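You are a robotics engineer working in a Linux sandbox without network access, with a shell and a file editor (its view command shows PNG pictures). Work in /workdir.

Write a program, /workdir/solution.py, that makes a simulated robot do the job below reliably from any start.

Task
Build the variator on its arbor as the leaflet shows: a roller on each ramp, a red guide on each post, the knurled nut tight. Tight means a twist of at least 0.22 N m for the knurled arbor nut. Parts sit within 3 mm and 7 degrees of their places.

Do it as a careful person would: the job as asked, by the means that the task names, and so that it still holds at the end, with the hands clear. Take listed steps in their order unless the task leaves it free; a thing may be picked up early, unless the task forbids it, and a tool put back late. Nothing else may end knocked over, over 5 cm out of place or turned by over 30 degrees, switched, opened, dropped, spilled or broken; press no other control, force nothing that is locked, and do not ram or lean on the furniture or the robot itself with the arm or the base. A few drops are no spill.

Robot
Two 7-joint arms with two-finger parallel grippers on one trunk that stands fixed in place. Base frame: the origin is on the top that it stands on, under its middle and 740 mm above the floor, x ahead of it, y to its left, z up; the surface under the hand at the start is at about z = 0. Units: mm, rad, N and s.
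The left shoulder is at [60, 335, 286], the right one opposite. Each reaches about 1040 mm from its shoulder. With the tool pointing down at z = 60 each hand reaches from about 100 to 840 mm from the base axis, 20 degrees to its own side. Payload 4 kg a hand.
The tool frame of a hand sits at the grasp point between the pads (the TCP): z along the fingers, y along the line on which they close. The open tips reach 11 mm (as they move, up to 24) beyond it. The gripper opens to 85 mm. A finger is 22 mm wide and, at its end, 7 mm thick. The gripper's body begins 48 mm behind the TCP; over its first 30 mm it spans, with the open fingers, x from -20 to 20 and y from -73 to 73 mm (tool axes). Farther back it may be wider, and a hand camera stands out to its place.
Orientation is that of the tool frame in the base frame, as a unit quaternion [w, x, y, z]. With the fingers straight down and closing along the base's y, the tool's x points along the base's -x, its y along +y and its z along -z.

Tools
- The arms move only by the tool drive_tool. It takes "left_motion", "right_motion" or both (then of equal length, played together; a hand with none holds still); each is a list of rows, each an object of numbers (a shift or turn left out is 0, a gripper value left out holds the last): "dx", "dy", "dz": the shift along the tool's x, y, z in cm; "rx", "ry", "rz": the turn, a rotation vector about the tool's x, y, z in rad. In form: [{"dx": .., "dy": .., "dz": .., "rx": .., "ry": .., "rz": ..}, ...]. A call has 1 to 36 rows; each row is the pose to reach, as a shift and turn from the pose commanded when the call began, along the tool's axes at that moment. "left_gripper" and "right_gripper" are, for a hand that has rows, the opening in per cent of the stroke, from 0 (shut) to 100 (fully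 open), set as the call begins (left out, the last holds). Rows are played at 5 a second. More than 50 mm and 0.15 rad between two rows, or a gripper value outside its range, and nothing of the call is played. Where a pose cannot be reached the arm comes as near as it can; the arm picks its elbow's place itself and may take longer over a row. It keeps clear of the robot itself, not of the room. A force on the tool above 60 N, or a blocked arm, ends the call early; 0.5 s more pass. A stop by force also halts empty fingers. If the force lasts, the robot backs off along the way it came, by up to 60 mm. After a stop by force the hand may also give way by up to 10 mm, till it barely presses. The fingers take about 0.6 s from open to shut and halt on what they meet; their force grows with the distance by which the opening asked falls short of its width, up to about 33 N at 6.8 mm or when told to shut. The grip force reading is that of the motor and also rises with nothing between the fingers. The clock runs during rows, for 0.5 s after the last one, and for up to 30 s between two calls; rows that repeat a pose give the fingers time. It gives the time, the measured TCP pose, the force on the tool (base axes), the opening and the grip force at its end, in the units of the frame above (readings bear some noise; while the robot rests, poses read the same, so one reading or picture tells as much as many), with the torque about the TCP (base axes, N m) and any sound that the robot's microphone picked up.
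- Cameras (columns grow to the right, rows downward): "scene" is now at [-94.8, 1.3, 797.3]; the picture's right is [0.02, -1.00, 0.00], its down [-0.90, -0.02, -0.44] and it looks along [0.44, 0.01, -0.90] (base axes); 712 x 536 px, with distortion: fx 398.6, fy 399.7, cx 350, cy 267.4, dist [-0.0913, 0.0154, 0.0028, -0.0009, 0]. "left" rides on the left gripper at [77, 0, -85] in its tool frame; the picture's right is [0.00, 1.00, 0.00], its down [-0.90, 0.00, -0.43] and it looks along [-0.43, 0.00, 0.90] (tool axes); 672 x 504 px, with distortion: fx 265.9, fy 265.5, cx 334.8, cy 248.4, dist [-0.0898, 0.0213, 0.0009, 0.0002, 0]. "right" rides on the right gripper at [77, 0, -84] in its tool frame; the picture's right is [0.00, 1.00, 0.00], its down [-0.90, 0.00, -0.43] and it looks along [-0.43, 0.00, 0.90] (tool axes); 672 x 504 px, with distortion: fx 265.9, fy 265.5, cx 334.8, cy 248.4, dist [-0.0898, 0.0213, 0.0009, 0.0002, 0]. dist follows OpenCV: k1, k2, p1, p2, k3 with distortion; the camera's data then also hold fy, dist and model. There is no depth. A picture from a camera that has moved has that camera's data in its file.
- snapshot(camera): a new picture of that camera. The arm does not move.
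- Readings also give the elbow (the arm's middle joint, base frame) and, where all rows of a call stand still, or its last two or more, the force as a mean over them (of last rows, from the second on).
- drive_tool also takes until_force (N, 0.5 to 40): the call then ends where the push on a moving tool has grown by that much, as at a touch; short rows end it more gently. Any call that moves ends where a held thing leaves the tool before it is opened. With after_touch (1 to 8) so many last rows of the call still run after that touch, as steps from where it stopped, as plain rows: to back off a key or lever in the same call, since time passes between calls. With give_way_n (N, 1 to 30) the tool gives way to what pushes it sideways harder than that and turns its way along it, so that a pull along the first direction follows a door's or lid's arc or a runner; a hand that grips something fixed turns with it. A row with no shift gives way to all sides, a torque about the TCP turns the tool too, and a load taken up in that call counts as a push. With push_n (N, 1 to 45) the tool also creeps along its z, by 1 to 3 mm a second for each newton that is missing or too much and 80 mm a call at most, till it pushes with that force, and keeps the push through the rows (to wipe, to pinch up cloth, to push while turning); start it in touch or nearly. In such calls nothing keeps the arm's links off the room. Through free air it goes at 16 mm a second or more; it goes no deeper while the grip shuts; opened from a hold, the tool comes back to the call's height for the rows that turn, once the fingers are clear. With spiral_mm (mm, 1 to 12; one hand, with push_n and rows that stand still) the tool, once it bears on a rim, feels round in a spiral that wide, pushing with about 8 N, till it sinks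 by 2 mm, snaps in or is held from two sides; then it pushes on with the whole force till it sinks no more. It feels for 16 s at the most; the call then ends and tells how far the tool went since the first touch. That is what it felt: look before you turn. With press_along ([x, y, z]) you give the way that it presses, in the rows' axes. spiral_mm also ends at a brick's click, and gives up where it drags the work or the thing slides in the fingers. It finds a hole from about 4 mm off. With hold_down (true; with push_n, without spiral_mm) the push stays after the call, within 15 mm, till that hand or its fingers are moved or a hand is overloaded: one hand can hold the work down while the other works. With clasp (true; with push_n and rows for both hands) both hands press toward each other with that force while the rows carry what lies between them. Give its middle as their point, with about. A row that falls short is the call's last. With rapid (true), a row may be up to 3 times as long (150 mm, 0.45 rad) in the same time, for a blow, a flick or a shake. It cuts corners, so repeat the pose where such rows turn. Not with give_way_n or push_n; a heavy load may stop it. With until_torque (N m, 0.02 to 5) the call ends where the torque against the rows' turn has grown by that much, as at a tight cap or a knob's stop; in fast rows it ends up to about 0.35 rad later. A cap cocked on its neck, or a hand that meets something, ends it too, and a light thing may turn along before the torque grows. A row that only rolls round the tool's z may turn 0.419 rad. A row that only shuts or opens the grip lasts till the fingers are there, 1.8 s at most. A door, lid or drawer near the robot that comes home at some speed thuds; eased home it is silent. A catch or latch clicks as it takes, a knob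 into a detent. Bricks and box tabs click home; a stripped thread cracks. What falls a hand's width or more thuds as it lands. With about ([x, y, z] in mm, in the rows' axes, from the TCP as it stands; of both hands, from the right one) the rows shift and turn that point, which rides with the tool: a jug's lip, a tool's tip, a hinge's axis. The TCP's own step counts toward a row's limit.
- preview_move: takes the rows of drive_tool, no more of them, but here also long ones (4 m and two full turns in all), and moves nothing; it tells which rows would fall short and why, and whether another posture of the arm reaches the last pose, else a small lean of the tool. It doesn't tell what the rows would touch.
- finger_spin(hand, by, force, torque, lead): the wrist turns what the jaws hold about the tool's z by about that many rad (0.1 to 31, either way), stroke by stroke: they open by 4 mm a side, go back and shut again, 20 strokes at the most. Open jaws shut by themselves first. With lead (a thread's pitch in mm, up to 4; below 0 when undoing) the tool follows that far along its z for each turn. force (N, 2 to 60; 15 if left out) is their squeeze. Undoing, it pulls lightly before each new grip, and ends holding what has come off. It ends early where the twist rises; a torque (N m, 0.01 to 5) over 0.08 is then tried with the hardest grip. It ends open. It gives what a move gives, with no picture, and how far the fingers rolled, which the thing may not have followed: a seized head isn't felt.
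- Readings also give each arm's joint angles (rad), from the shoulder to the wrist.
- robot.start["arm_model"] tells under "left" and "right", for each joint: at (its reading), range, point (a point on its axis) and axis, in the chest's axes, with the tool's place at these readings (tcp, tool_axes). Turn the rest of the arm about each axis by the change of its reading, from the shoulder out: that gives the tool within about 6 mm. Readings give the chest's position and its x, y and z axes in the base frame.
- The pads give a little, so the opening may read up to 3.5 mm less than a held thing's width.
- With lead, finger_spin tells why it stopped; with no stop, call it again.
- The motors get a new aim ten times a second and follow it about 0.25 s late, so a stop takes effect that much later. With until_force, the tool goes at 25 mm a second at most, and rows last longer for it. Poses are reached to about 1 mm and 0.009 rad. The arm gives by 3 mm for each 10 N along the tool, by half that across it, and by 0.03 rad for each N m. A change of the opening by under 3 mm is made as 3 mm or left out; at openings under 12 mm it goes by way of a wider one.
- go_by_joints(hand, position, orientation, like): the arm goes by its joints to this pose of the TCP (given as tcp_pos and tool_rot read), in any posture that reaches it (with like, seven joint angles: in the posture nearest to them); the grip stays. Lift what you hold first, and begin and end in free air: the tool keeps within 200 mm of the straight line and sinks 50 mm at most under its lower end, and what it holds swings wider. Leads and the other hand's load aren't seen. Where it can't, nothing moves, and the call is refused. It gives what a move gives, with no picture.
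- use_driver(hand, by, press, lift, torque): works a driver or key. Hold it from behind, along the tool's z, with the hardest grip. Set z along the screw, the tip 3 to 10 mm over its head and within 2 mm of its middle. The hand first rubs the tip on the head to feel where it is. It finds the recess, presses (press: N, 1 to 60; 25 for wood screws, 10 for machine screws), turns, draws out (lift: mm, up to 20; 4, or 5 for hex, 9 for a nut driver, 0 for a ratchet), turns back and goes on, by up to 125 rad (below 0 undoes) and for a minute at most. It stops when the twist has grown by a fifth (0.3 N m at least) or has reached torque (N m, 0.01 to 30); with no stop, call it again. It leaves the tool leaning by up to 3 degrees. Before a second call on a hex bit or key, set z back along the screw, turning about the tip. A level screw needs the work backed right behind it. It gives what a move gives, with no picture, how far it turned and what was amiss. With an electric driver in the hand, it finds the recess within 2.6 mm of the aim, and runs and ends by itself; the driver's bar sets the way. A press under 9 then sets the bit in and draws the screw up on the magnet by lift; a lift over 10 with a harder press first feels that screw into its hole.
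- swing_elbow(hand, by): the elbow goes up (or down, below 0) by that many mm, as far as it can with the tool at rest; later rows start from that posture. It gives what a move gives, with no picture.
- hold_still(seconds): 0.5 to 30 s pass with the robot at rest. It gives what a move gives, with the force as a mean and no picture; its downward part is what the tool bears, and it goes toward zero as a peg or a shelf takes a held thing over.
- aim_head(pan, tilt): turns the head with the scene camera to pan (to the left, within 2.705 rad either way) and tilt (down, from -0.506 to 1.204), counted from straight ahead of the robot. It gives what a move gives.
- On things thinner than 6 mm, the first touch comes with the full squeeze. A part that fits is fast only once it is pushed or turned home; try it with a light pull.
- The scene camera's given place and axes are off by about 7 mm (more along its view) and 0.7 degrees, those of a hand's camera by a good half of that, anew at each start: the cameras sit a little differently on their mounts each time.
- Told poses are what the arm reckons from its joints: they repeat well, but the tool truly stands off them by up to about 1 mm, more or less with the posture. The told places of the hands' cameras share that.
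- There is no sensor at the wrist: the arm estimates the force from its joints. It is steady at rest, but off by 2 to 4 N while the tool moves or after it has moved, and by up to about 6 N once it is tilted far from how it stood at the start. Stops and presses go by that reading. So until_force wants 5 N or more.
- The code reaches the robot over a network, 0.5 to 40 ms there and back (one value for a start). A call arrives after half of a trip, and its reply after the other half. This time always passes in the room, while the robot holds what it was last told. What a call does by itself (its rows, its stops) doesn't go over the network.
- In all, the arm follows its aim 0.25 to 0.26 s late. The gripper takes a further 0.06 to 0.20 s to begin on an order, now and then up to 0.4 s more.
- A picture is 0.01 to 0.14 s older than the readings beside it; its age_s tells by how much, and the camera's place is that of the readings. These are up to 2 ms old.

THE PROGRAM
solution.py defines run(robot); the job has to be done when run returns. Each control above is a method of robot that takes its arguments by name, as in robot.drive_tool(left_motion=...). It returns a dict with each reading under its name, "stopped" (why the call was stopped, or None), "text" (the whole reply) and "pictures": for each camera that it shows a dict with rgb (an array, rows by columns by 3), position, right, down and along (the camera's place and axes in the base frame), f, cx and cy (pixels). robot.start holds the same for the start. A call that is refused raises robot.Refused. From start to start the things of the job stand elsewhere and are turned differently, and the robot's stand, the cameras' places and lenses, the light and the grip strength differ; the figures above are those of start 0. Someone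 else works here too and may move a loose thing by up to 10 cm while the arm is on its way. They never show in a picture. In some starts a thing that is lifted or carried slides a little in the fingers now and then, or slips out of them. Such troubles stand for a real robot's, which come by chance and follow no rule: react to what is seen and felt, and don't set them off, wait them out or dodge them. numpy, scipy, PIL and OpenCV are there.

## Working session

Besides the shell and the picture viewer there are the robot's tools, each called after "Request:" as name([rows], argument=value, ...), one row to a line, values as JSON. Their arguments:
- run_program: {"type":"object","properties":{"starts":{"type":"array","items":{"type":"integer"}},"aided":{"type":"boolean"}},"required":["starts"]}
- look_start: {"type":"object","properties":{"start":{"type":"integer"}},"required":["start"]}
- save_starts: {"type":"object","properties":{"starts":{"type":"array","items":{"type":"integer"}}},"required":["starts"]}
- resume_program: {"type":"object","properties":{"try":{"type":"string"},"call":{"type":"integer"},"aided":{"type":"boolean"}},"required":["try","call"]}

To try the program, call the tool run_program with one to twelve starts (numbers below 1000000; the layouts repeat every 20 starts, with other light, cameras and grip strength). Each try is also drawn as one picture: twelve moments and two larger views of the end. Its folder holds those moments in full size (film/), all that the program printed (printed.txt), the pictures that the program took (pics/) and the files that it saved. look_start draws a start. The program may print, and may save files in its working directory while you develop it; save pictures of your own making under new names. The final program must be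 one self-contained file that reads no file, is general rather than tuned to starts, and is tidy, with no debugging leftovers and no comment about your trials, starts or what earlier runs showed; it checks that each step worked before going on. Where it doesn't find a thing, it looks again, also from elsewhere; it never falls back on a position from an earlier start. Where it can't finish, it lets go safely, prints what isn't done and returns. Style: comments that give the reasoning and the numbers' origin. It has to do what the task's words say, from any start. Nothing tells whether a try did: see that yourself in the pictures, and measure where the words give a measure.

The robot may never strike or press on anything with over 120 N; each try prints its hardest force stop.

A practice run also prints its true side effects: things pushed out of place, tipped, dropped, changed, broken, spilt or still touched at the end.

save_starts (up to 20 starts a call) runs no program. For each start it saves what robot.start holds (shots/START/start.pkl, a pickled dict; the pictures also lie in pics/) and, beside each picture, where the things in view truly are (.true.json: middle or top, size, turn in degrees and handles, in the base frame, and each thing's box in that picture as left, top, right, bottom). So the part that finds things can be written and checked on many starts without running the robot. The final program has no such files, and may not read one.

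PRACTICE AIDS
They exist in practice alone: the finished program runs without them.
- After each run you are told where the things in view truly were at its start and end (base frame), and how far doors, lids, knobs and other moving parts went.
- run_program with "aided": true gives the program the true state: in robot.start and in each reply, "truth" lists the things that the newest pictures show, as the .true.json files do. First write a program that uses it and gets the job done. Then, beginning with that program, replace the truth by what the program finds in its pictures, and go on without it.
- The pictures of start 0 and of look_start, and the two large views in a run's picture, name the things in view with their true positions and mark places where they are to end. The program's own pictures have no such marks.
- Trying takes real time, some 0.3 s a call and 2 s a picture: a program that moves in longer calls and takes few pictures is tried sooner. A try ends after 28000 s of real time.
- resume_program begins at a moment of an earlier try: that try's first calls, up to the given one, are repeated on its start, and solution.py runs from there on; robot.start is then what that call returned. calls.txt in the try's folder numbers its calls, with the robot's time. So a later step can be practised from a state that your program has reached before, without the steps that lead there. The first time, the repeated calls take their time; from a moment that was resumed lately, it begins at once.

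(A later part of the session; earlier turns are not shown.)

```bash
cd /workdir && cat src/70_planning.py src/80_job.py
```

```text
# ---------------------------------------------------------------- planning

SHAFT_TOP = 114.0
# Heights on the arbor: its collar ends at 52 mm, and each part adds its own thickness.
STACK = {SPACER: 54.5, BOSS: 73.5, PULLEY: 57.0, PLATE: 90.0, WASHER: 103.5, NUT: 112.5}
STEEPEST = 1.06     # lean of the tool, 60 degrees: beyond it the finger links meet the table
PICK_PLAY = 7       # the jaws open this much wider than a part to come down round it


def nearest_twin(kind, T, seat):
    """Of all the turns in which a part fills the seat alike, the one nearest to the pose T."""
    if kind.round:
        axis = seat[:3, 2] * (1 if seat[:3, 2] @ T[:3, 2] >= 0 else -1)
        turn = unit(np.cross(T[:3, 2], axis)) * np.arccos(min(1.0, T[:3, 2] @ axis))
        return pose(seat[:3, 3], pose(turn=turn)[:3, :3] @ T[:3, :3])
    return min(seat @ kind.twins, key=lambda S: differ(S, T)[1])


def seats(bench, kind):
    """The places where parts of this kind belong."""
    pulley, plate = bench.of(PULLEY)[0].pose, bench.of(PLATE)[0].pose
    if kind is ROLLER:
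        # It comes to rest at the foot of its ramp, 25 mm from the axis; the fingers need 1.5 mm more.
        return [pulley @ pocket @ shift(26.5, 0, 20.3) @ spin(x=PI / 2) for pocket in SIXTHS]
    if kind is GUIDE:
        # Its slot has to take the post and its foot the plate's notch, so it goes midway between them.
        midway = blend(pulley @ shift(z=33), nearest_twin(PLATE, pulley, plate), 0.5)
        return [midway @ post @ shift(38.4, 0, 3.5) for post in THIRDS]
    turn = heading((pulley if kind is PLATE else bench.arbor)[:3, 0])
    return [pose(bench.arbor[:3, 3] + STACK[kind] * UP, (0, 0, turn))]


def free_seats(bench, kind):
    taken = [part.pose for part in bench.of(kind) if part.fitted]
    return [seat for seat in seats(bench, kind) if all(apart(seat, T) > 8 for T in taken)]


def way_out(tool):
    """The most upward way along which open pads slide off a part."""
    return unit(UP - tool[:3, 1] * tool[2, 1])


class Station:
    """Where a part is gripped or let go: a cost for each hold at each of the part's poses there.

    Reach and lean are rated for all at once; the slow test for clearance is made only of the favourites."""

    def __init__(self, bench, arm, part, holds, usable, poses, costs, lean, play, drop=0.0):
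        self.bench, self.part, self.holds, self.poses = bench, part, holds, np.array(poses)
        self.play, self.drop = play, drop       # how much wider the jaws open; how high it may be let go
        self.rises = {}
        self.costs = np.full((len(holds), len(poses)), np.inf, np.float32)
        frames, ups = np.array([grip for grip, _, _ in holds]), self.poses[:, 2, :3].T
        leans, slopes = np.arccos(np.clip(-frames[:, :3, 2] @ ups, -1, 1)), np.abs(frames[:, :3, 1] @ ups)
        hold, place = np.nonzero(usable[:, None] & (leans <= lean) & (slopes < 0.5))
        tools = self.poses[place] @ frames[hold]
        # The lowest corner of the pads shows at once which holds would reach into the floor.
        tips = np.array([fingertip(width) for _, width, _ in holds])[hold]
        lowest = tools[:, 2, 3] + tips * tools[:, 2, 2] - 11 * np.abs(tools[:, 2, 0])
        above = lowest + drop > bench.floor(self.poses[:, :3, 3])[place]
        hold, place, tools = hold[above], place[above], tools[above]
        self.usual = 0.6 + 0.2 * drop            # stands for the cost of clearance until that is tested
        self.costs[hold, place] = (np.broadcast_to(costs, len(poses))[place] + self.usual + arm.strain(tools)
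                                   + 2 * leans[hold, place] + 2.5 * leans[hold, place] ** 4 + 3 * slopes[hold, place])
        self.least = self.costs.min(1)

    def clearance(self, T, grip, width):
        """The cost of bringing the hand here: infinite if it would touch anything."""
        bench, tool = self.bench, T @ grip
        others, ground = bench.solids(self.part), bench.floors
        if bench.room(apply(tool, hand_points(round(width))), ground + others, 1) < 0.4:
            return np.inf
        opened = apply(tool, hand_points(round(width + self.play)))
        swept = np.vstack([opened + rise * way_out(tool) for rise in (0, 8, 22)])
        if bench.room(swept, ground + [(self.part.kind.shape, T)], 1) < 0.4:
            return np.inf
        room = bench.room(swept, others, 6)
        snags = sum(apart(tool, snag) < 12 and abs(tool[:3, 1] @ snag[:3, 1]) > 0.9 for snag in bench.snags)
        return 0.15 * (6 - room) + 3 * snags if room > 0.4 else np.inf

    def settle(self, hold):
        """Test the favourite for a hold. Gives (the part's pose, its rise) if that was tested before."""
        which = hold, self.costs[hold].argmin()
        T, (grip, width, _) = self.poses[which[1]], self.holds[hold]
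        if which in self.rises:
            return T, self.rises[which]
        best = np.inf, 0.0
        for rise in np.arange(self.drop, -0.1, -0.75):
            cost = self.clearance(shift(z=rise) @ T, grip, width) + 0.25 * rise
            if cost >= best[0]:
                break
            best = cost, rise
        self.costs[which] += best[0] - self.usual
        self.rises[which], self.least[hold] = best[1], self.costs[hold].min()
        return None


def cheapest(choices):
    """The best of (arm, costs of the holds, stations): (cost, arm, hold, stations, their results), or None."""
    while True:
        totals = [costs + sum(station.least for station in stations) for _, costs, stations in choices]
        best = int(np.argmin([total.min() for total in totals]))
        hold, (arm, _, stations) = int(totals[best].argmin()), choices[best]
        if totals[best][hold] == np.inf:
            return None
        results = []
        for station in stations:
            results.append(station.settle(hold))
            if results[-1] is None:
                break
        else:
            return totals[best][hold], arm, hold, stations, results


def ease_of_regrip(bench, kind, turn, spot):
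    """The cost of taking a part up again that is set down so, with the arm that suits it."""
    lean = slant(turn[:3, 2]) / 2 * (kind is not ROLLER)
    if lean < 0.3:
        return min(arm.strain(arm.facing(spot + 30 * UP)[None])[0] for arm in bench.arms)
    # To be stood up it is gripped from half way toward its top, with the camera on the low side.
    tool = pose(spot + 12 * UP, (0, 0, heading(turn[:3, 2]))) @ spin(y=lean) @ OUTWARD @ shift(z=-24)
    cost = min(arm.strain(tool[None])[0] for arm in bench.arms)
    clear = cost < np.inf and bench.room(apply(tool, hand_points(24)), bench.floors + bench.solids(), 4) > 3
    return cost if clear else np.inf


def goals(bench, part, spots):
    """Where a part may be put, the best sorts first: (least cost, poses, their costs, lean, play, drop)."""
    kind = part.kind
    # The nut is spun by the wrist, so the tool has to stand along the shaft. Between the posts and the
    # other rollers there is room only for upright fingers that open by a millimetre each.
    lean, play = {ROLLER: (0.12, 2), NUT: (0.12, 8)}.get(kind, (0.55, 6))
    yield 0.0, np.vstack([seat @ kind.twins for seat in free_seats(bench, kind)]), 0.0, lean, play, kind.drop

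    def like(turn):
        if kind.round:
            return abs(abs(part.pose[2, 2]) - abs(turn[2, 2])) < 0.1
        return part.pose[2, :3] @ turn[2, :3] > 0.95

    ready = kind.rests[0]
    again = 3 * like(ready) + 20 * (like(ready) and part.staged > 0)
    # Let go at a tilt of 15 degrees, well short of toppling, a part rocks back onto its foot.
    tipped = [spin(y=a) for a in (0.26, -0.26)] + [spin(x=a) for a in (0.26, -0.26)] * (not kind.round)
    sorts = [(2.0 + again, [ready]), (6.0 + again, [T @ ready for T in tipped] * (not like(ready))),
             (14.0, [turn for turn in kind.rests[1:] if not like(turn)] * (not like(ready) and not kind.round)),
             (26.0, [turn for turn in kind.rests[1:] if like(turn)])]
    for least, rests in sorted(sorts, key=lambda sort: sort[0]):
        poses, costs = [], []
        for rest, yaw in product(rests, yaws(16)):
            lying = kind.lying(yaw @ rest, (0, 0, 0)) @ (kind.twins if kind is ROLLER else kind.twins[::24])
            for spot in spots:
                cost = ease_of_regrip(bench, kind, yaw @ rest, spot) + np.linalg.norm(spot - bench.arbor[:3, 3]) / 400
                if cost < 4:
                    poses.extend(pose(spot) @ lying)
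                    costs.extend([least + cost] * len(lying))
        if poses:
            yield least, poses, costs, STEEPEST, PICK_PLAY, 0.75


class Plan:
    """How a part is moved once: to its seat, or to a bare spot where it can be gripped better."""

    def __init__(self, bench, part, spots, holder=None):
        """With a holder, that arm has the part already and only its goal is chosen."""
        kind = part.kind
        holds = [(holder.grip, holder.span, 0.0)] if holder else kind.holds
        costs, everyone = np.array([cost for _, _, cost in holds]), np.ones(len(holds), bool)
        picks = {holder: []} if holder else {
            arm: [Station(bench, arm, part, holds, everyone, part.pose @ kind.twins,
                          0.6 * (arm is not bench.active), STEEPEST, PICK_PLAY)] for arm in bench.arms}
        best, choices = None, []
        for least, *goal in goals(bench, part, spots):
            if best and best[0] < least + 2:
                break
            for arm, pick in picks.items():
                usable = np.isfinite(pick[0].least) if pick else everyone
                choices.append((arm, costs, pick + [Station(bench, arm, part, holds, usable, *goal)]))
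            best = cheapest(choices)
            if best and best[0] < 4:
                break
        if best is None:
            raise Miss(f"no way was found to move the {kind.name}")
        self.cost, self.arm, hold, stations, results = best
        grip, self.span, _ = holds[hold]
        self.grip = grip if holder else inverse(part.pose) @ results[0][0] @ grip
        goal, self.rise = results[-1]
        self.goal = goal @ grip @ inverse(self.grip)
        self.play = stations[-1].play
        self.seating = apart(self.goal, bench.arbor) < 50


# ---------------------------------------------------------------- the job

# Outward and sideways offsets of the aim, for further tries at a seat with half a millimetre of play.
NUDGES = [(0, 0), (0, 0), (0, 0.7), (0, -0.7), (0.8, 0), (-0.8, 0), (0.8, 1.2), (0.8, -1.2)]


class Job:
    def __init__(self, robot):
        self.robot, self.bench = robot, Bench(robot)
        self.finder = Finder(self.bench)
        self.spots = []         # bare places to set parts down

    def get_bearings(self):
        """Find the arbor and the leaflet, measure the cameras' mounts and look for all parts."""
        bench = self.bench
        view = View(self.robot.start["pictures"]["scene"])
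        arbor = find_arbor(view)
        leaflet = find_leaflet(view, arbor)
        bench.arbor, bench.board, bench.leaflet = arbor, arbor, arbor @ leaflet
        bench.park(bench.arms[0])
        views = []
        for arm in bench.arms[::-1]:
            calibrate(bench, arm)
            bench.board, bench.leaflet = bench.arbor, bench.arbor @ leaflet
            _log(arm.name, 'fix', arm.fix[:3, 3], rotvec(arm.fix) * 100, 'arbor', bench.arbor[:3, 3], heading(bench.arbor[:3, 0]) * 100)  #DEV
            views += self.finder.overview(arm)
        self.finder.take_stock(views)
        self.spots = self.finder.survey.bare_spots

    def plan(self, part, holder=None):
        bench = self.bench
        spots = [spot for spot in self.spots if bench.room(spot + grid([0], [0], [10, 60]), bench.solids(part)) >= 30]
        return Plan(bench, part, spots, holder)

    # -- one move of a part

    def take(self, part, plan):
        bench, arm, kind = self.bench, plan.arm, part.kind
        tool = part.pose @ plan.grip
        above = pose(32 * way_out(tool))
        bench.travel(arm, above @ tool, plan.span + PICK_PLAY)
        # The last look before the grip is taken in the same posture, so the arm's own errors drop out.
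        view, others = arm.look(), bench.solids(part)
        T = fit(kind.shape, part.pose, [view], (1.0, 1.0, 0.3, 0, 0, 0.04), 4, others)
        score = match(kind.shape, T, [view], others)
        _log('  hover', T[:3, 3] - part.pose[:3, 3], 'score %.2f' % score)  #DEV
        if score < 0.7 * SEEN:
            raise Miss(f"the {kind.name} is no longer where it was")
        part.pose, tool = T, T @ plan.grip
        arm.move(blend(tool, above @ tool, 0.8), pace=0.3)
        arm.feel(tool, 10, 4)
        if (arm.tcp[:3, 3] - tool[:3, 3]) @ way_out(tool) > 1.5:
            bench.snags.append(tool)
            raise Miss(f"the fingers met something beside the {kind.name}")
        # The pads will centre the part and square it up; along them it stays as it stands.
        off = inverse(tool) @ arm.tcp
        arm.jaws(0)
        _log('  grip', arm.tcp[:3, 3] - tool[:3, 3], 'width', arm.width, plan.span, arm.force)  #DEV
        arm.grip, arm.span, arm.load = plan.grip @ shift(off[0, 3], 0, off[2, 3]), plan.span, part
        if not arm.holding():
            arm.load = None
            bench.snags.append(tool)
            raise Miss(f"the jaws shut to {arm.width:.0f} mm on the {kind.name}")
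        arm.move(shift(z=30) @ arm.aim, pace=0.15)
        arm.look()  #DEV
        _held(arm)  #DEV

    def check_load(self, arm, view):
        """Look how the part sits in the fingers, where it may have slid."""
        kind = arm.load.kind
        if not arm.holding():
            raise Miss(f"the {kind.name} has slipped out of the fingers")
        held, axes = arm.tcp @ inverse(arm.grip), arm.tcp[:3, :3]
        T = fit(kind.shape, held, [view], (0.4, 0.25, 0.25, 0.004, 0.01, 0.01), 3, axes=axes)
        score = match(kind.shape, T, [view])
        # Between the pads it can slide in their plane and turn about the line of the grip.
        pads = arm.tcp @ shift(z=fingertip(arm.span) - 3)
        poses = [pads @ spin(y=turn) @ inverse(pads) @ held for turn in steps(0.6, 0.06)]
        for _, S in search(kind.shape, poses, grid(steps(1.5, 0.75), [0], steps(9, 0.75)) @ axes.T, [view], 0.8)[:3]:
            S = fit(kind.shape, S, [view], (0.5, 0.25, 1.5, 0.004, 0.06, 0.01), 2, axes=axes)
            slid = match(kind.shape, S, [view])
            # A shift along the line of sight hardly shows, and a small part can be fitted wrongly that way.
            shown = view.project(apply(nearest_twin(kind, T, S), kind.cloud)) - view.project(apply(T, kind.cloud))
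            if np.linalg.norm(shown, axis=1).mean() < 2.5:
                continue
            if slid > score:  #DEV
                _log('     alt %.2f' % slid, (inverse(arm.tcp) @ S - inverse(arm.grip))[:3, 3], axes.T @ rotvec(S @ inverse(held)) * 100)  #DEV
            if slid > 1.2 * score + 0.05:
                T, score = S, (slid - 0.05) / 1.2
        _log('  load %.2f' % score, (inverse(arm.tcp) @ T - inverse(arm.grip))[:3, 3], axes.T @ rotvec(T @ inverse(held)) * 100, 'w', arm.width)  #DEV
        _held(arm)  #DEV
        arm.grip, arm.load.pose = inverse(T) @ arm.tcp, T

    def check_arbor(self, arm, view):
        """Measure the arbor, and the pulley and the plate on it, from where the arm now stands."""
        bench = self.bench
        shape, known = (PULLEY.shape, bench.of(PULLEY)[0].pose) if arm.load.kind is ROLLER else (ARBOR, bench.arbor)
        others = [thing for thing in bench.solids() if thing[0] not in (shape, CLEATS)]
        moved = pose((fit(shape, known, [view], (1, 1, 0.2, 0, 0, 0.01), 3, others) - known)[:3, 3])
        _log('  stack', moved[:3, 3])  #DEV
        bench.arbor = moved @ bench.arbor
        for part in bench.parts:
            if part.fitted:
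                part.pose = moved @ part.pose
        track_stack(bench, [view])

    def aim_at(self, arm, plan):
        """Look at the load and its goal, and give the tool's pose for letting go."""
        part, view, seat = arm.load, arm.look(), plan.goal
        self.check_load(arm, view)
        if plan.seating:
            self.check_arbor(arm, view)
            seat = min(free_seats(self.bench, part.kind), key=lambda S: apart(S, plan.goal))
        return shift(z=plan.rise) @ nearest_twin(part.kind, part.pose, seat) @ arm.grip

    def lower(self, arm, tool):
        """Line up above a pose and go down to it; tell by how much the tool stays above it."""
        arm.move(shift(z=max(arm.aim[2, 3] - tool[2, 3] - 3, 0)) @ tool, pace=0.2)
        # A millimetre more than needed makes sure that the part bears, or that its bevel guides it in.
        touched = arm.feel(shift(z=-1) @ tool, 12, 4)
        _log('  down', touched, arm.tcp[:3, 3] - tool[:3, 3], arm.force)  #DEV
        return arm.tcp[2, 3] - tool[2, 3]

    def insert(self, arm, plan, tool):
        """Bring the load down into its seat."""
        kind = arm.load.kind
        if kind in STACK:
            # The shaft stands firm, so a part that catches on it can feel its way round.
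            short = self.lower(arm, tool)
            for _ in range(3):
                if short < 1.5:
                    return
                arm.look()  #DEV
                arm.read(self.robot.drive_tool(**arm.rows([arm.aim]), push_n=10, spiral_mm=3,
                                               press_along=(-arm.aim[2, :3]).tolist()))
                short = arm.tcp[2, 3] - tool[2, 3]
                _log('  spiral', arm.tcp[:3, 3] - tool[:3, 3], arm.force)  #DEV
            if short < 1.5:
                return
        else:
            # The pulley would only be dragged round by that, so the part is lifted and aimed anew.
            for outward, sideways in NUDGES:
                radial = spin(z=heading((plan.goal - self.bench.arbor)[:3, 3]))
                if self.lower(arm, pose(apply(radial, (outward, sideways, 0))) @ tool) < 1.2:
                    return
                arm.look()  #DEV
                arm.move(shift(z=9) @ arm.aim, pace=0.2)
                tool = self.aim_at(arm, plan)
        raise Miss(f"the {kind.name} did not go into its seat")

    def put(self, arm):
        bench, part = self.bench, arm.load
        plan = self.plan(part, arm)
        foot = apply(plan.goal, part.kind.cloud)[:, 2].min()
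        height = bench.arbor[2, 3] + SHAFT_TOP + 9 - foot if plan.seating else 25
        bench.travel(arm, shift(z=height) @ plan.goal @ arm.grip)
        tool = self.aim_at(arm, plan)
        _log('  put', 'seat' if plan.seating else 'stage', (tool @ inverse(arm.grip))[:3, 3], 'rise', plan.rise, 'lean %.2f' % slant(-tool[:3, 2]))  #DEV
        if not plan.seating:
            self.lower(arm, shift(z=0.7) @ tool)
            part.staged += 1
        elif part.kind is NUT:
            return self.screw_on(arm, tool)
        else:
            self.insert(arm, plan, tool)
        arm.look()  #DEV
        part.pose, arm.load = shift(z=-plan.rise) @ tool @ inverse(arm.grip), None
        arm.jaws(arm.span + plan.play)
        arm.move(pose(max(height, 25) * way_out(arm.aim)) @ arm.aim, pace=0.2)

    def screw_on(self, arm, tool):
        part = arm.load
        arm.move(shift(z=arm.aim[2, 3] - tool[2, 3] - 3) @ tool, pace=0.2)
        touched = arm.feel(tool, 6, 1.5)
        _log('  nut down', touched, arm.tcp[:3, 3] - tool[:3, 3], arm.force)  #DEV
        arm.look()  #DEV
        for _ in range(5):
            reply = arm.read(self.robot.finger_spin(hand=arm.name, by=20, lead=1.25, torque=0.33))
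            _log('  spin', arm.tcp[:3, 3] - tool[:3, 3], arm.force, arm.width, {k: v for k, v in reply.items() if not k.startswith(('left', 'right', 'text', 'truth', 'chest', 'head'))})  #DEV
            arm.look()  #DEV
            _held(arm)  #DEV
            if reply["stopped"]:
                break
        part.pose, arm.load = tool @ inverse(arm.grip), None
        arm.move(shift(z=30) @ arm.aim, pace=0.2)

    def note_if_seated(self, part):
        """Mark a part as fitted if it was seen well within the 3 mm and 7 degrees of a free seat."""
        kind = part.kind
        for seat in free_seats(self.bench, kind):
            seat = nearest_twin(kind, part.pose, seat @ shift(-1.3 * (kind is ROLLER)))
            way, angle = differ(part.pose, seat)
            if way < 10:  #DEV
                _log('  seat off', part.pose[:3, 3] - seat[:3, 3], 'angle %.1f' % np.degrees(angle))  #DEV
            if way < 2.3 and angle < 0.1:
                turn = heading((part.pose @ inverse(seat))[:3, 0]) * (kind in (PULLEY, PLATE))
                part.pose, part.fitted = seat @ spin(z=turn), True
        return part.fitted

    def recover(self):
        """After a miss: note a lost part, loosen empty jaws, and draw the hand up out of the work."""
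        bench, arm = self.bench, self.bench.active
        if arm is None:
            return
        if arm.load and not arm.holding():
            part, arm.load = arm.load, None
            under = (arm.tcp @ inverse(arm.grip))[:3, 3]
            part.pose = part.kind.lying(part.kind.rests[0], [*under[:2], bench.floor(under[None])[0]])
        if not arm.load:
            arm.jaws(arm.width + 3)
        if bench.freedom(arm, arm.aim, arm.width) < 12:
            arm.move(pose(40 * way_out(arm.aim)) @ arm.aim, pace=0.2)

    def fit_part(self, part):
        for _ in range(6):
            try:
                arm = self.bench.active
                if not (arm and arm.load):
                    self.finder.locate(part)
                    _found(part)  #DEV
                    if self.note_if_seated(part):
                        return
                    plan = self.plan(part)
                    _log('  plan', plan.arm.name, 'cost %.1f' % plan.cost, 'span', plan.span, 'seat' if plan.seating else 'stage', 'rise', plan.rise, 'lean %.2f' % slant(-(part.pose @ plan.grip)[:3, 2]), inverse(plan.grip)[:3, 3])  #DEV
                    self.take(part, plan)
                self.put(self.bench.active)
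            except Miss as miss:
                print(miss)
                self.recover()
        raise RuntimeError("gave up")


def run(robot):
    job = Job(robot)
    if not _restore(job):  #DEV
     if 1:  #DEV
      job.get_bearings()  #DEV
    _checkpoint(job)  #DEV
    for part in job.bench.parts:
        if not part.fitted:
            job.fit_part(part)
            _checkpoint(job)  #DEV
    job.bench.park(job.bench.active)
```

```bash
cd /workdir && cat dev/p_job.py dev/rec.py dev/lib.py resume.py build.py dev/ed.py; cat /tmp/v.py /tmp/v3.py
```

```text
_run=run; _RESUME=None
def print(*a): _log('PRINT',*a)
def _near(kind,T):
    L=_R.truth.get('all') or []
    key={'roller':'weight'}.get(kind.name,kind.name.split()[-1]); c=apply(T,kind.middle)
    L=[x for x in L if key==x['name'].split()[-1]]
    if not L: return None,c
    return min(L,key=lambda x:np.linalg.norm(c-x['centre'])),c
def _truth(kind,T,axes=np.eye(3)):
    x,c=_near(kind,T)
    return f"true-est {(np.array(x['centre'])-c)@axes} tilt {x['tilt']} yaw {x['yaw']}" if x else ''
def _held(arm):
    T=arm.tcp@inverse(arm.grip);t=_truth(arm.load.kind,T,arm.tcp[:3,:3])
    if t: _log('     held',t,'est tilt %.0f'%np.degrees(slant(T[:3,2])))
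def _found(part):
    _log('FOUND',part.kind.name,part.pose[:3,3],'tilt %.0f yaw %.1f'%(np.degrees(slant(part.pose[:3,2])),np.degrees(heading(part.pose[:3,0]))),'m %.2f'%getattr(part,'match',0),_truth(part.kind,part.pose))
def _checkpoint(job):
    b=job.bench
    st=dict(n=_R.n,arbor=b.arbor,board=b.board,leaflet=b.leaflet,fix=[a.fix for a in b.arms],active=b.active and b.active.name,
            parts=[(p.pose,p.fitted,p.staged) for p in b.parts],spots=job.spots,start={k:_R.start[k] for k in('arm_model','chest position')})
    with open('states.pkl','ab') as f: _pk.dump(st,f)
    _log('CHECKPOINT',sum(p.fitted for p in b.parts),'missing',[p.kind.name for p in b.parts if p.pose is None],'cpu %.0f'%_tm.process_time())
def _restore(job):
    if not _RESUME: return False
    st,b=_RESUME,job.bench
    b.arbor,b.board,b.leaflet,job.spots=st['arbor'],st['board'],st['leaflet'],st['spots']
    for a,f in zip(b.arms,st['fix']):
        a.fix=f
        if a.name==st['active']: b.active=a
    for p,(T,f,n) in zip(b.parts,st['parts']): p.pose,p.fitted,p.staged=T,f,n
    return True
def run(robot):
    global _R
    if _RESUME: robot.start={**_RESUME['start'],**robot.hold_still(seconds=0.5)}
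    robot=_R=_Rec(robot); t=_tm.time()
    try: _run(robot)
    except Exception:
        _log(_tb.format_exc()); _print(_tb.format_exc()[-200:])
    _print('calls',_R.n,'real %.0f s cpu %.0f s'%(_tm.time()-t,_tm.process_time()))
# ---- development only: records every call for replay
import pickle as _pk, time as _tm, traceback as _tb
np.set_printoptions(precision=2,suppress=True,linewidth=200)
class _Rec:
    def __init__(s,robot):
        s._r=robot; s.start=robot.start; s.Refused=robot.Refused; s.f=open('rec.pkl','wb'); s.n=0; s.last=robot.start; s.truth={}
        s._put('start',{},robot.start)
    def _put(s,name,kw,r):
        r=dict(r)
        if r.get('pictures'):
            r['pictures']={c:{**p,'rgb':cv2.imencode('.png',np.ascontiguousarray(p['rgb']),[cv2.IMWRITE_PNG_COMPRESSION,1])[1]} for c,p in r['pictures'].items()}
        _pk.dump((name,kw,r),s.f); s.f.flush()
    def __getattr__(s,name):
        def call(**kw):
            try: r=getattr(s._r,name)(**kw)
            except s.Refused as e:
                s._put(name,kw,{'refused':str(e)}); s.n+=1; _log('REFUSED',name,str(e)[:200]); raise
            s._put(name,kw,r); s.n+=1
            if 'time_s' in r: s.last=r
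            if r.get('truth'): s.truth['all']=r['truth']
            if r.get('stopped'): _log('   stop:',name,str(r['stopped'])[:160])
            return r
        return call
_lf=None; _R=None; _print=print
def _log(*a):
    global _lf
    if _lf is None: _lf=open('log.txt','w')
    _print(f'[{_R.n if _R else 0} {_R.last["time_s"] if _R else 0:.0f}s]',*a,file=_lf,flush=True)
import sys,glob,pickle,json; sys.path.insert(0,'/workdir/dev')
import cam
exec(compile(''.join(open(f).read() for f in sorted(glob.glob('/workdir/src/*.py'))),'src','exec'))
_log=lambda *a:print(*a)
np.set_printoptions(precision=2,suppress=True,linewidth=200)
def records(run):
    out=[]
    with open(f'{run}/rec.pkl','rb') as f:
        while True:
            try: out.append(pickle.load(f))
            except EOFError: return out
def unpack(p): return {**p,'rgb':cv2.imdecode(p['rgb'],cv2.IMREAD_COLOR)}
def asdict(v): return dict(position=v.eye,right=v.pose[:3,0],down=v.pose[:3,1],along=v.pose[:3,2],f=v.focal[0],fy=v.focal[1],cx=v.middle[0],cy=v.middle[1],dist=v.lens,rgb=v.rgb)
def overlay(things,v,c,half,n=360,others=()):
    q=cam.aim(asdict(v),c,half,n);im=q['rgb']
    for shape,T in things:
        pts=visible_edges(shape,T,v,others)[0]
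        if len(pts):
            for u in cam.proj(q,pts): cv2.circle(im,tuple(int(round(a*16)) for a in u),12,(0,255,0),-1,cv2.LINE_AA,4)
    return im
def full(things,v):
    im=v.rgb.copy()
    for shape,T in things:
        for u in visible_edges(shape,T,v)[1]: im[int(round(u[1])),int(round(u[0]))]=(0,255,0)
    return im
def truth0(s): return json.load(open(f'/workdir/shots/{s%20}/pics/000_scene.true.json'))['things']
class End(BaseException): pass
class Replay:
    class Refused(Exception): pass
    def __init__(s,run,stop=None):
        s.R=records(run); s.n=0; s.stop=stop; s.start=s._get(0)
    def _get(s,i):
        r=dict(s.R[i][2])
        if r.get('pictures'): r['pictures']={c:unpack(p) for c,p in r['pictures'].items()}
        return r
    def __getattr__(s,name):
        def call(**kw):
            if name=='preview_move' and (s.n+1>=len(s.R) or s.R[s.n+1][0]!=name): return {}
            s.n+=1
            while s.n<len(s.R) and s.R[s.n][0]=='preview_move' and name!='preview_move': s.n+=1
            if s.n>=len(s.R) or s.n==s.stop: raise End()
            if s.R[s.n][0]!=name: print('DIVERGED at',s.n,name,s.R[s.n][0]); raise End()
            if 'refused' in s.R[s.n][2]: raise s.Refused(s.R[s.n][2]['refused'])
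            return s._get(s.n)
        return call
def views_of(run,fixes=None):
    """{call number: View}"""
    R=records(run);out={};last=R[0][2]
    if fixes is None:
        st=pickle.load(open(f'{run}/state.pkl','rb'));fixes={h:st[h][0] for h in('left','right') if h in st}
    for n,(name,kw,r) in enumerate(R):
        if 'time_s' in r and 'left_tcp_pos' in r: last=r
        if name=='snapshot':
            c=kw['camera'];hand=[]
            if c!='scene':
                w,*q=last[c+'_tool_rot'];hand=[(fingers(int(round(last[c+'_width']))),pose(last[c+'_tcp_pos'],Rotation.from_quat([*q,w]).as_matrix()))]
            out[n]=View(unpack(r['pictures'][c]),fixes.get(c,np.eye(4)),hand);out[n].cam=c
    return out
def survey_of(run):
    """bench, survey views, calibration views, truth"""
    V=views_of(run);st=pickle.load(open(run+'/state.pkl','rb'));rp=Replay(run)
    b=Bench(rp);A=st['right'][1]
    b.arbor=b.board=A;b.leaflet=A@st['leaflet']@shift(z=4)
    sv=[v for h in('left','right') for n,v in V.items() if st[h][3]<n<=st[h][4]]
    cv=[v for h in('left','right') for n,v in V.items() if st[h][2]<n<=st[h][3]]
    return b,sv,cv,truth0(int(run.split('start')[1]))
def states(run):
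    out=[]
    with open(f'{run}/states.pkl','rb') as f:
        while True:
            try: out.append(pickle.load(f))
            except EOFError: return out
def run_views(run):
    f=states(run)[0]['fix'];return views_of(run,dict(left=f[0],right=f[1]))
def crop(v,half=30,n=400,z=25,things=()):
    return overlay(things,v,apply(v.hand[0][1],(0,0,z)),half,n)
# python resume.py RUN K [python statements on st]: builds solution.py to resume at the checkpoint with K parts fitted
import sys,pickle,os,base64,numpy as np
run,k=sys.argv[1],int(sys.argv[2]);S=[]
with open(f'runs/{run}/states.pkl','rb') as f:
    while True:
        try: S.append(pickle.load(f))
        except EOFError: break
st=[s for s in S if sum(p[1] for p in s['parts'])==k][0]
st.setdefault('start',{q:pickle.load(open(f'runs/{run}/rec.pkl','rb'))[2][q] for q in('arm_model','chest position')})
for c in sys.argv[3:]: exec(c)
os.system('python build.py rec p_job')
open('solution.py','a').write('\nimport base64\n_RESUME=_pk.loads(base64.b64decode(%r))\n'%base64.b64encode(pickle.dumps(st)))
print('checkpoint at call',st['n'])
import sys,glob
s=''.join(open(f).read() for f in sorted(glob.glob('/workdir/src/*.py')))
if not sys.argv[1:]: s=''.join(l for l in s.splitlines(True) if '#DEV' not in l)
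for t in sys.argv[1:]: s+='\n\n'+open(f'/workdir/dev/{t}.py').read()
open('/workdir/solution.py','w').write(s)
compile(s,'solution.py','exec'); print(len(s.splitlines()),'lines')
def sub(p,*pairs):
    p='/workdir/src/'+p;s=open(p).read()
    for a,b in pairs:
        assert a in s,a
        s=s.replace(a,b)
    open(p,'w').write(s)
def between(p,a,b,new):
    p='/workdir/src/'+p;s=open(p).read()
    i=s.index(a);j=s.index(b,i) if b else len(s)
    open(p,'w').write(s[:i]+new+s[j:])
exec(open('/workdir/dev/lib.py').read())
V=run_views(sys.argv[1]);half=float(sys.argv[2])
cam.save('a.png',cam.tile([crop(V[int(n)],half,330) for n in sys.argv[3:]],4))
exec(open('/workdir/dev/lib.py').read())
V=run_views(sys.argv[1]);c=np.array(eval(sys.argv[2]),float);half=float(sys.argv[3])
cam.save('a.png',cam.tile([overlay([],V[int(n)],c,half,400) for n in sys.argv[4:]],3))
```

```bash
cd /workdir && for s in 3 6; do echo == $s; grep -v -E "held true|  stack|hover" runs/015_start$s/log.txt | cut -c1-200 | awk '/CHECKPOINT 3/{f=1} f' | head -90; done
```

```text
== 3
[228 279s] CHECKPOINT 3 missing [] cpu 87
[237 285s] FOUND roller [309.33 -40.33  20.66] tilt 90 yaw -179.9 m 0.65 true-est [0.67 0.33 0.34] tilt 90 yaw -90.0
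[237 285s]   plan right cost 2.5 span 14 seat rise 5.25 lean 0.00 [-4.   -0.   27.98]
[243 292s]   grip [-0.25 -0.04  0.16] width 14.1 14 [ 0.3 -0.1  0.7]
[248 296s]   load 0.14 [-0.41  0.   -0.1 ] [-0.    0.    0.02] w 14.1
[248 296s]   pulley [-0.02 -0.02  0.15] 0.2 -> 0.2 deg 0.74
[248 296s]   put seat [358.7   63.11  82.51] rise 4.5 lean 0.00
[250 300s]   down False [ 0.21 -0.22 -0.45] [-0.2 -0.7  3.9]
[262 308s]   pulley [ 0.27 -0.07  0.26] 0.2 -> 0.5 deg 0.78
[262 308s] FOUND roller [358.91  64.62  78.18] tilt 90 yaw -177.6 m 0.51 true-est [ 1.09  0.38 -1.18] tilt 90 yaw -89.0
[262 308s]   seat off [-0.19  0.28 -0.09] angle 1.9
[262 308s] CHECKPOINT 4 missing [] cpu 91
[271 315s] FOUND roller [ 309.72 -150.35   20.68] tilt 90 yaw 179.8 m 0.68 true-est [0.28 0.35 0.32] tilt 90 yaw -90.0
[271 315s]   plan right cost 3.0 span 14 seat rise 5.25 lean 0.00 [-4.   -0.   27.98]
[277 322s]   grip [ 0.34 -0.35  0.01] width 14.1 14 [0.  0.7 1.8]
[282 328s]   load 0.13 [-0.12 -0.   -0.08] [-0.   -0.    0.04] w 14.1
[282 328s]   pulley [ 0.  0. -0.] 0.5 -> 0.5 deg 0.80
[282 328s]   put seat [335.9  102.34  82.73] rise 4.5 lean 0.00
[284 333s]   down False [ 0.25  0.16 -0.55] [ 0.  -1.1  3. ]
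[296 341s]   pulley [-0.33 -0.26  0.2 ] 0.5 -> 4.6 deg 0.82
[296 341s] FOUND roller [336.09  99.86  78.32] tilt 90 yaw 65.1 m 0.56 true-est [-0.09  0.14 -1.32] tilt 90 yaw 155.0
[296 341s]   seat off [ 0.23  0.06 -0.11] angle 0.5
[296 341s] CHECKPOINT 5 missing [] cpu 94
[305 348s] FOUND roller [309.7  -95.28  20.65] tilt 90 yaw 178.2 m 0.63 true-est [0.3  0.28 0.35] tilt 90 yaw -90.0
[305 348s]   plan right cost 2.7 span 14 seat rise 5.25 lean 0.00 [-4.    0.   27.98]
[311 355s]   grip [-0.46  0.38 -0.21] width 14.1 14 [ 0.2 -1.   2. ]
[316 360s]   load 0.14 [-0.24 -0.   -0.04] [-0.01  0.    0.05] w 14.1
[316 360s]   pulley [0.   0.   0.03] 4.6 -> 4.7 deg 0.74
[316 360s]   put seat [336.81  74.02  83.85] rise 5.25 lean 0.00
[318 364s]   down False [ 0.37 -0.48  0.31] [-0.1 -2.2  7.3]
[330 373s]   pulley [-0.17  0.09 -0.28] 4.7 -> 4.3 deg 0.80
[330 373s] FOUND roller [337.65  73.55  76.27] tilt 0 yaw -68.8 m 0.51 true-est [-0.65  2.45  3.73] tilt 143 yaw -146.0
[330 373s]   seat off [ 0.03 -1.45 -2.05] angle 90.0
[330 373s] PRINT no way was found to move the roller
[340 386s]   pulley [-0.17 -0.02  0.13] 4.3 -> 4.3 deg 0.78
[340 386s] FOUND roller [338.82  76.97  80.73] tilt 90 yaw 15.7 m 0.44 true-est [-1.82 -0.97 -0.73] tilt 143 yaw -146.0
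[340 386s]   seat off [1.37 2.01 2.28] angle 71.4
[340 386s] PRINT no way was found to move the roller
[350 396s]   pulley [ 0.22  0.07 -0.08] 4.3 -> 4.3 deg 0.81
[350 396s] FOUND roller [337.69  73.69  76.33] tilt 0 yaw -45.1 m 0.47 true-est [-0.69  2.31  3.67] tilt 143 yaw -146.0
[350 396s]   seat off [ 0.02 -1.35 -2.04] angle 90.0
[350 396s] PRINT no way was found to move the roller
[360 410s]   pulley [0.03 0.11 0.16] 4.3 -> 4.3 deg 0.80
[360 410s] FOUND roller [336.87  75.51  80.2 ] tilt 33 yaw -55.4 m 0.67 true-est [ 0.13  0.49 -0.2 ] tilt 143 yaw -146.0
[360 410s]   seat off [-0.82  0.36  1.66] angle 56.6
[360 410s] PRINT no way was found to move the roller
[370 421s]   pulley [-0.09 -0.07 -0.01] 4.3 -> 4.2 deg 0.81
[370 421s] FOUND roller [336.55  75.53  79.93] tilt 35 yaw -54.8 m 0.66 true-est [0.45 0.47 0.07] tilt 143 yaw -146.0
[370 421s]   seat off [-1.04  0.44  1.41] angle 55.2
[370 421s] PRINT no way was found to move the roller
[371 428s] Traceback (most recent call last):
  File "solution.py", line 1710, in run
    try: _run(robot)
         ~~~~^^^^^^^
  File "solution.py", line 1640, in run
    job.fit_part(part)
    ~~~~~~~~~~~~^^^^^^
  File "solution.py", line 1629, in fit_part
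    raise RuntimeError("gave up")
RuntimeError: gave up

== 6
[205 234s] CHECKPOINT 3 missing [] cpu 75
[214 241s] FOUND roller [ 309.64 -150.02   21.13] tilt 90 yaw -1.7 m 0.58 true-est [ 0.36  0.02 -0.13] tilt 90 yaw -90.0
[214 241s]   plan right cost 2.9 span 14 seat rise 5.25 lean 0.00 [-4.   -0.   27.98]
[220 248s]   grip [ 0.09 -0.08 -0.32] width 13.9 14 [ 0.9 -0.9  3. ]
[225 252s]   load 0.13 [-0.38 -0.   -0.09] [-0.01  0.    0.06] w 13.9
[225 252s]   pulley [-0.    0.02  0.09] 0.1 -> -0.1 deg 0.72
[225 252s]   put seat [359.78  64.45  83.38] rise 5.25 lean 0.00
[227 256s]   down False [-0.09 -0.4  -0.55] [ 0.2 -2.2  2.4]
[239 264s]   pulley [ 0.46 -0.53  0.2 ] -0.1 -> 3.0 deg 0.77
[239 264s] FOUND roller [361.49  65.47  78.25] tilt 90 yaw 3.4 m 0.51 true-est [ 0.51 -0.47 -1.25] tilt 90 yaw -86.0
[239 264s]   seat off [-0.1   0.22 -0.08] angle 0.4
[239 264s] CHECKPOINT 4 missing [] cpu 79
[248 271s] FOUND roller [ 255.01 -150.16   21.18] tilt 90 yaw -179.9 m 0.58 true-est [-0.01  0.16 -0.18] tilt 90 yaw -90.0
[248 271s]   plan right cost 3.1 span 14 seat rise 5.25 lean 0.26 [-4.    0.   27.98]
[254 277s]   grip [ 0.23 -0.19 -0.17] width 13.9 14 [-0.3 -1.6  3.8]
[259 282s]   load 0.13 [-0.32 -0.   -0.07] [-0.  0.  0.] w 13.9
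[259 282s]   pulley [-0. -0.  0.] 3.0 -> 2.9 deg 0.75
[259 282s]   put seat [337.76  75.9   83.62] rise 5.25 lean 0.00
[261 287s]   down False [ 0.57 -0.35 -0.79] [-0.1  0.   1.9]
[273 295s]   pulley [ 0.13 -0.15  0.  ] 2.9 -> 3.0 deg 0.77
[273 295s] FOUND roller [339.44  76.27  78.29] tilt 90 yaw -56.5 m 0.47 true-est [ 0.56 -0.27 -1.29] tilt 90 yaw -146.0
[273 295s]   seat off [ 0.44 -0.15 -0.08] angle 0.5
[273 295s] CHECKPOINT 5 missing [] cpu 82
[282 301s] FOUND roller [254.51 -94.91  21.11] tilt 90 yaw 177.6 m 0.52 true-est [ 0.49 -0.09 -0.11] tilt 90 yaw -90.0
[282 301s]   plan right cost 3.1 span 14 seat rise 5.25 lean 0.00 [-4.    0.   27.98]
[288 309s]   grip [-0.53 -0.05 -0.3 ] width 13.9 14 [-0.5  1.1  0.4]
[292 312s]    stop: drive_tool stopped in row 3 (right hand): the held thing left the tool; the commanded pose is now the measured one
[292 312s] PRINT the right arm was held up: stopped in row 3 (right hand): the held thing left the tool; the commanded pose is now the measured one
[302 318s] PRINT The roller is not where it was; looking round there.
[320 331s] FOUND roller [ 350.71 -288.97    9.16] tilt 90 yaw -162.3 m 0.58 true-est [ 0.29 -0.03 -0.16] tilt 90 yaw 109.0
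[320 331s]   plan right cost 3.8 span 14 seat rise 5.25 lean 0.26 [ 4.   -0.   27.98]
[326 341s]   grip [-0.47  0.32 -0.38] width 14.3 14 [ 0.  -0.5  1.8]
[331 347s]   load 0.41 [-0.18  0.08 -0.05] [0.   0.   0.22] w 13.9
[331 347s]   pulley [0.02 0.02 0.02] 3.0 -> 2.7 deg 0.78
[331 347s]   put seat [382.73 104.93  83.74] rise 5.25 lean 0.00
[333 352s]   down False [ 0.56 -0.28  1.2 ] [-0.3 -1.8  5.7]
[345 360s]   pulley [-0.44  0.16 -0.09] 2.7 -> 4.4 deg 0.74
[345 360s] FOUND roller [381.53 107.81  80.38] tilt 47 yaw -54.4 m 0.62 true-est [ 0.47  0.19 -0.38] tilt 130 yaw -91.0
[345 360s]   seat off [0.75 2.79 1.98] angle 42.7
[345 360s] PRINT no way was found to move the roller
[355 371s]   pulley [-0.02  0.07 -0.1 ] 4.4 -> 4.4 deg 0.76
[355 371s] FOUND roller [381.52 107.88  80.14] tilt 47 yaw -54.5 m 0.61 true-est [ 0.48  0.12 -0.14] tilt 130 yaw -91.0
[355 371s]   seat off [0.75 2.81 1.84] angle 42.5
[355 371s] PRINT no way was found to move the roller
[365 381s]   pulley [ 0.05 -0.06  0.01] 4.4 -> 4.4 deg 0.77
[365 381s] FOUND roller [381.63 107.86  80.49] tilt 48 yaw -54.4 m 0.61 true-est [ 0.37  0.14 -0.49] tilt 130 yaw -91.0
[365 381s]   seat off [0.81 2.84 2.17] angle 42.5
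[365 381s] PRINT no way was found to move the roller
[375 390s]   pulley [ 0.02 -0.02 -0.02] 4.4 -> 4.4 deg 0.76
[375 390s] FOUND roller [381.61 107.89  80.4 ] tilt 48 yaw -54.4 m 0.62 true-est [ 0.39  0.11 -0.4 ] tilt 130 yaw -91.0
[375 390s]   seat off [0.76 2.89 2.11] angle 42.1
[375 390s] PRINT no way was found to move the roller
[376 396s] Traceback (most recent call last):
  File "solution.py", line 1710, in run
    try: _run(robot)
         ~~~~^^^^^^^
  File "solution.py", line 1640, in run
    job.fit_part(part)
    ~~~~~~~~~~~~^^^^^^
  File "solution.py", line 1629, in fit_part
    raise RuntimeError("gave up")
RuntimeError: gave up
```

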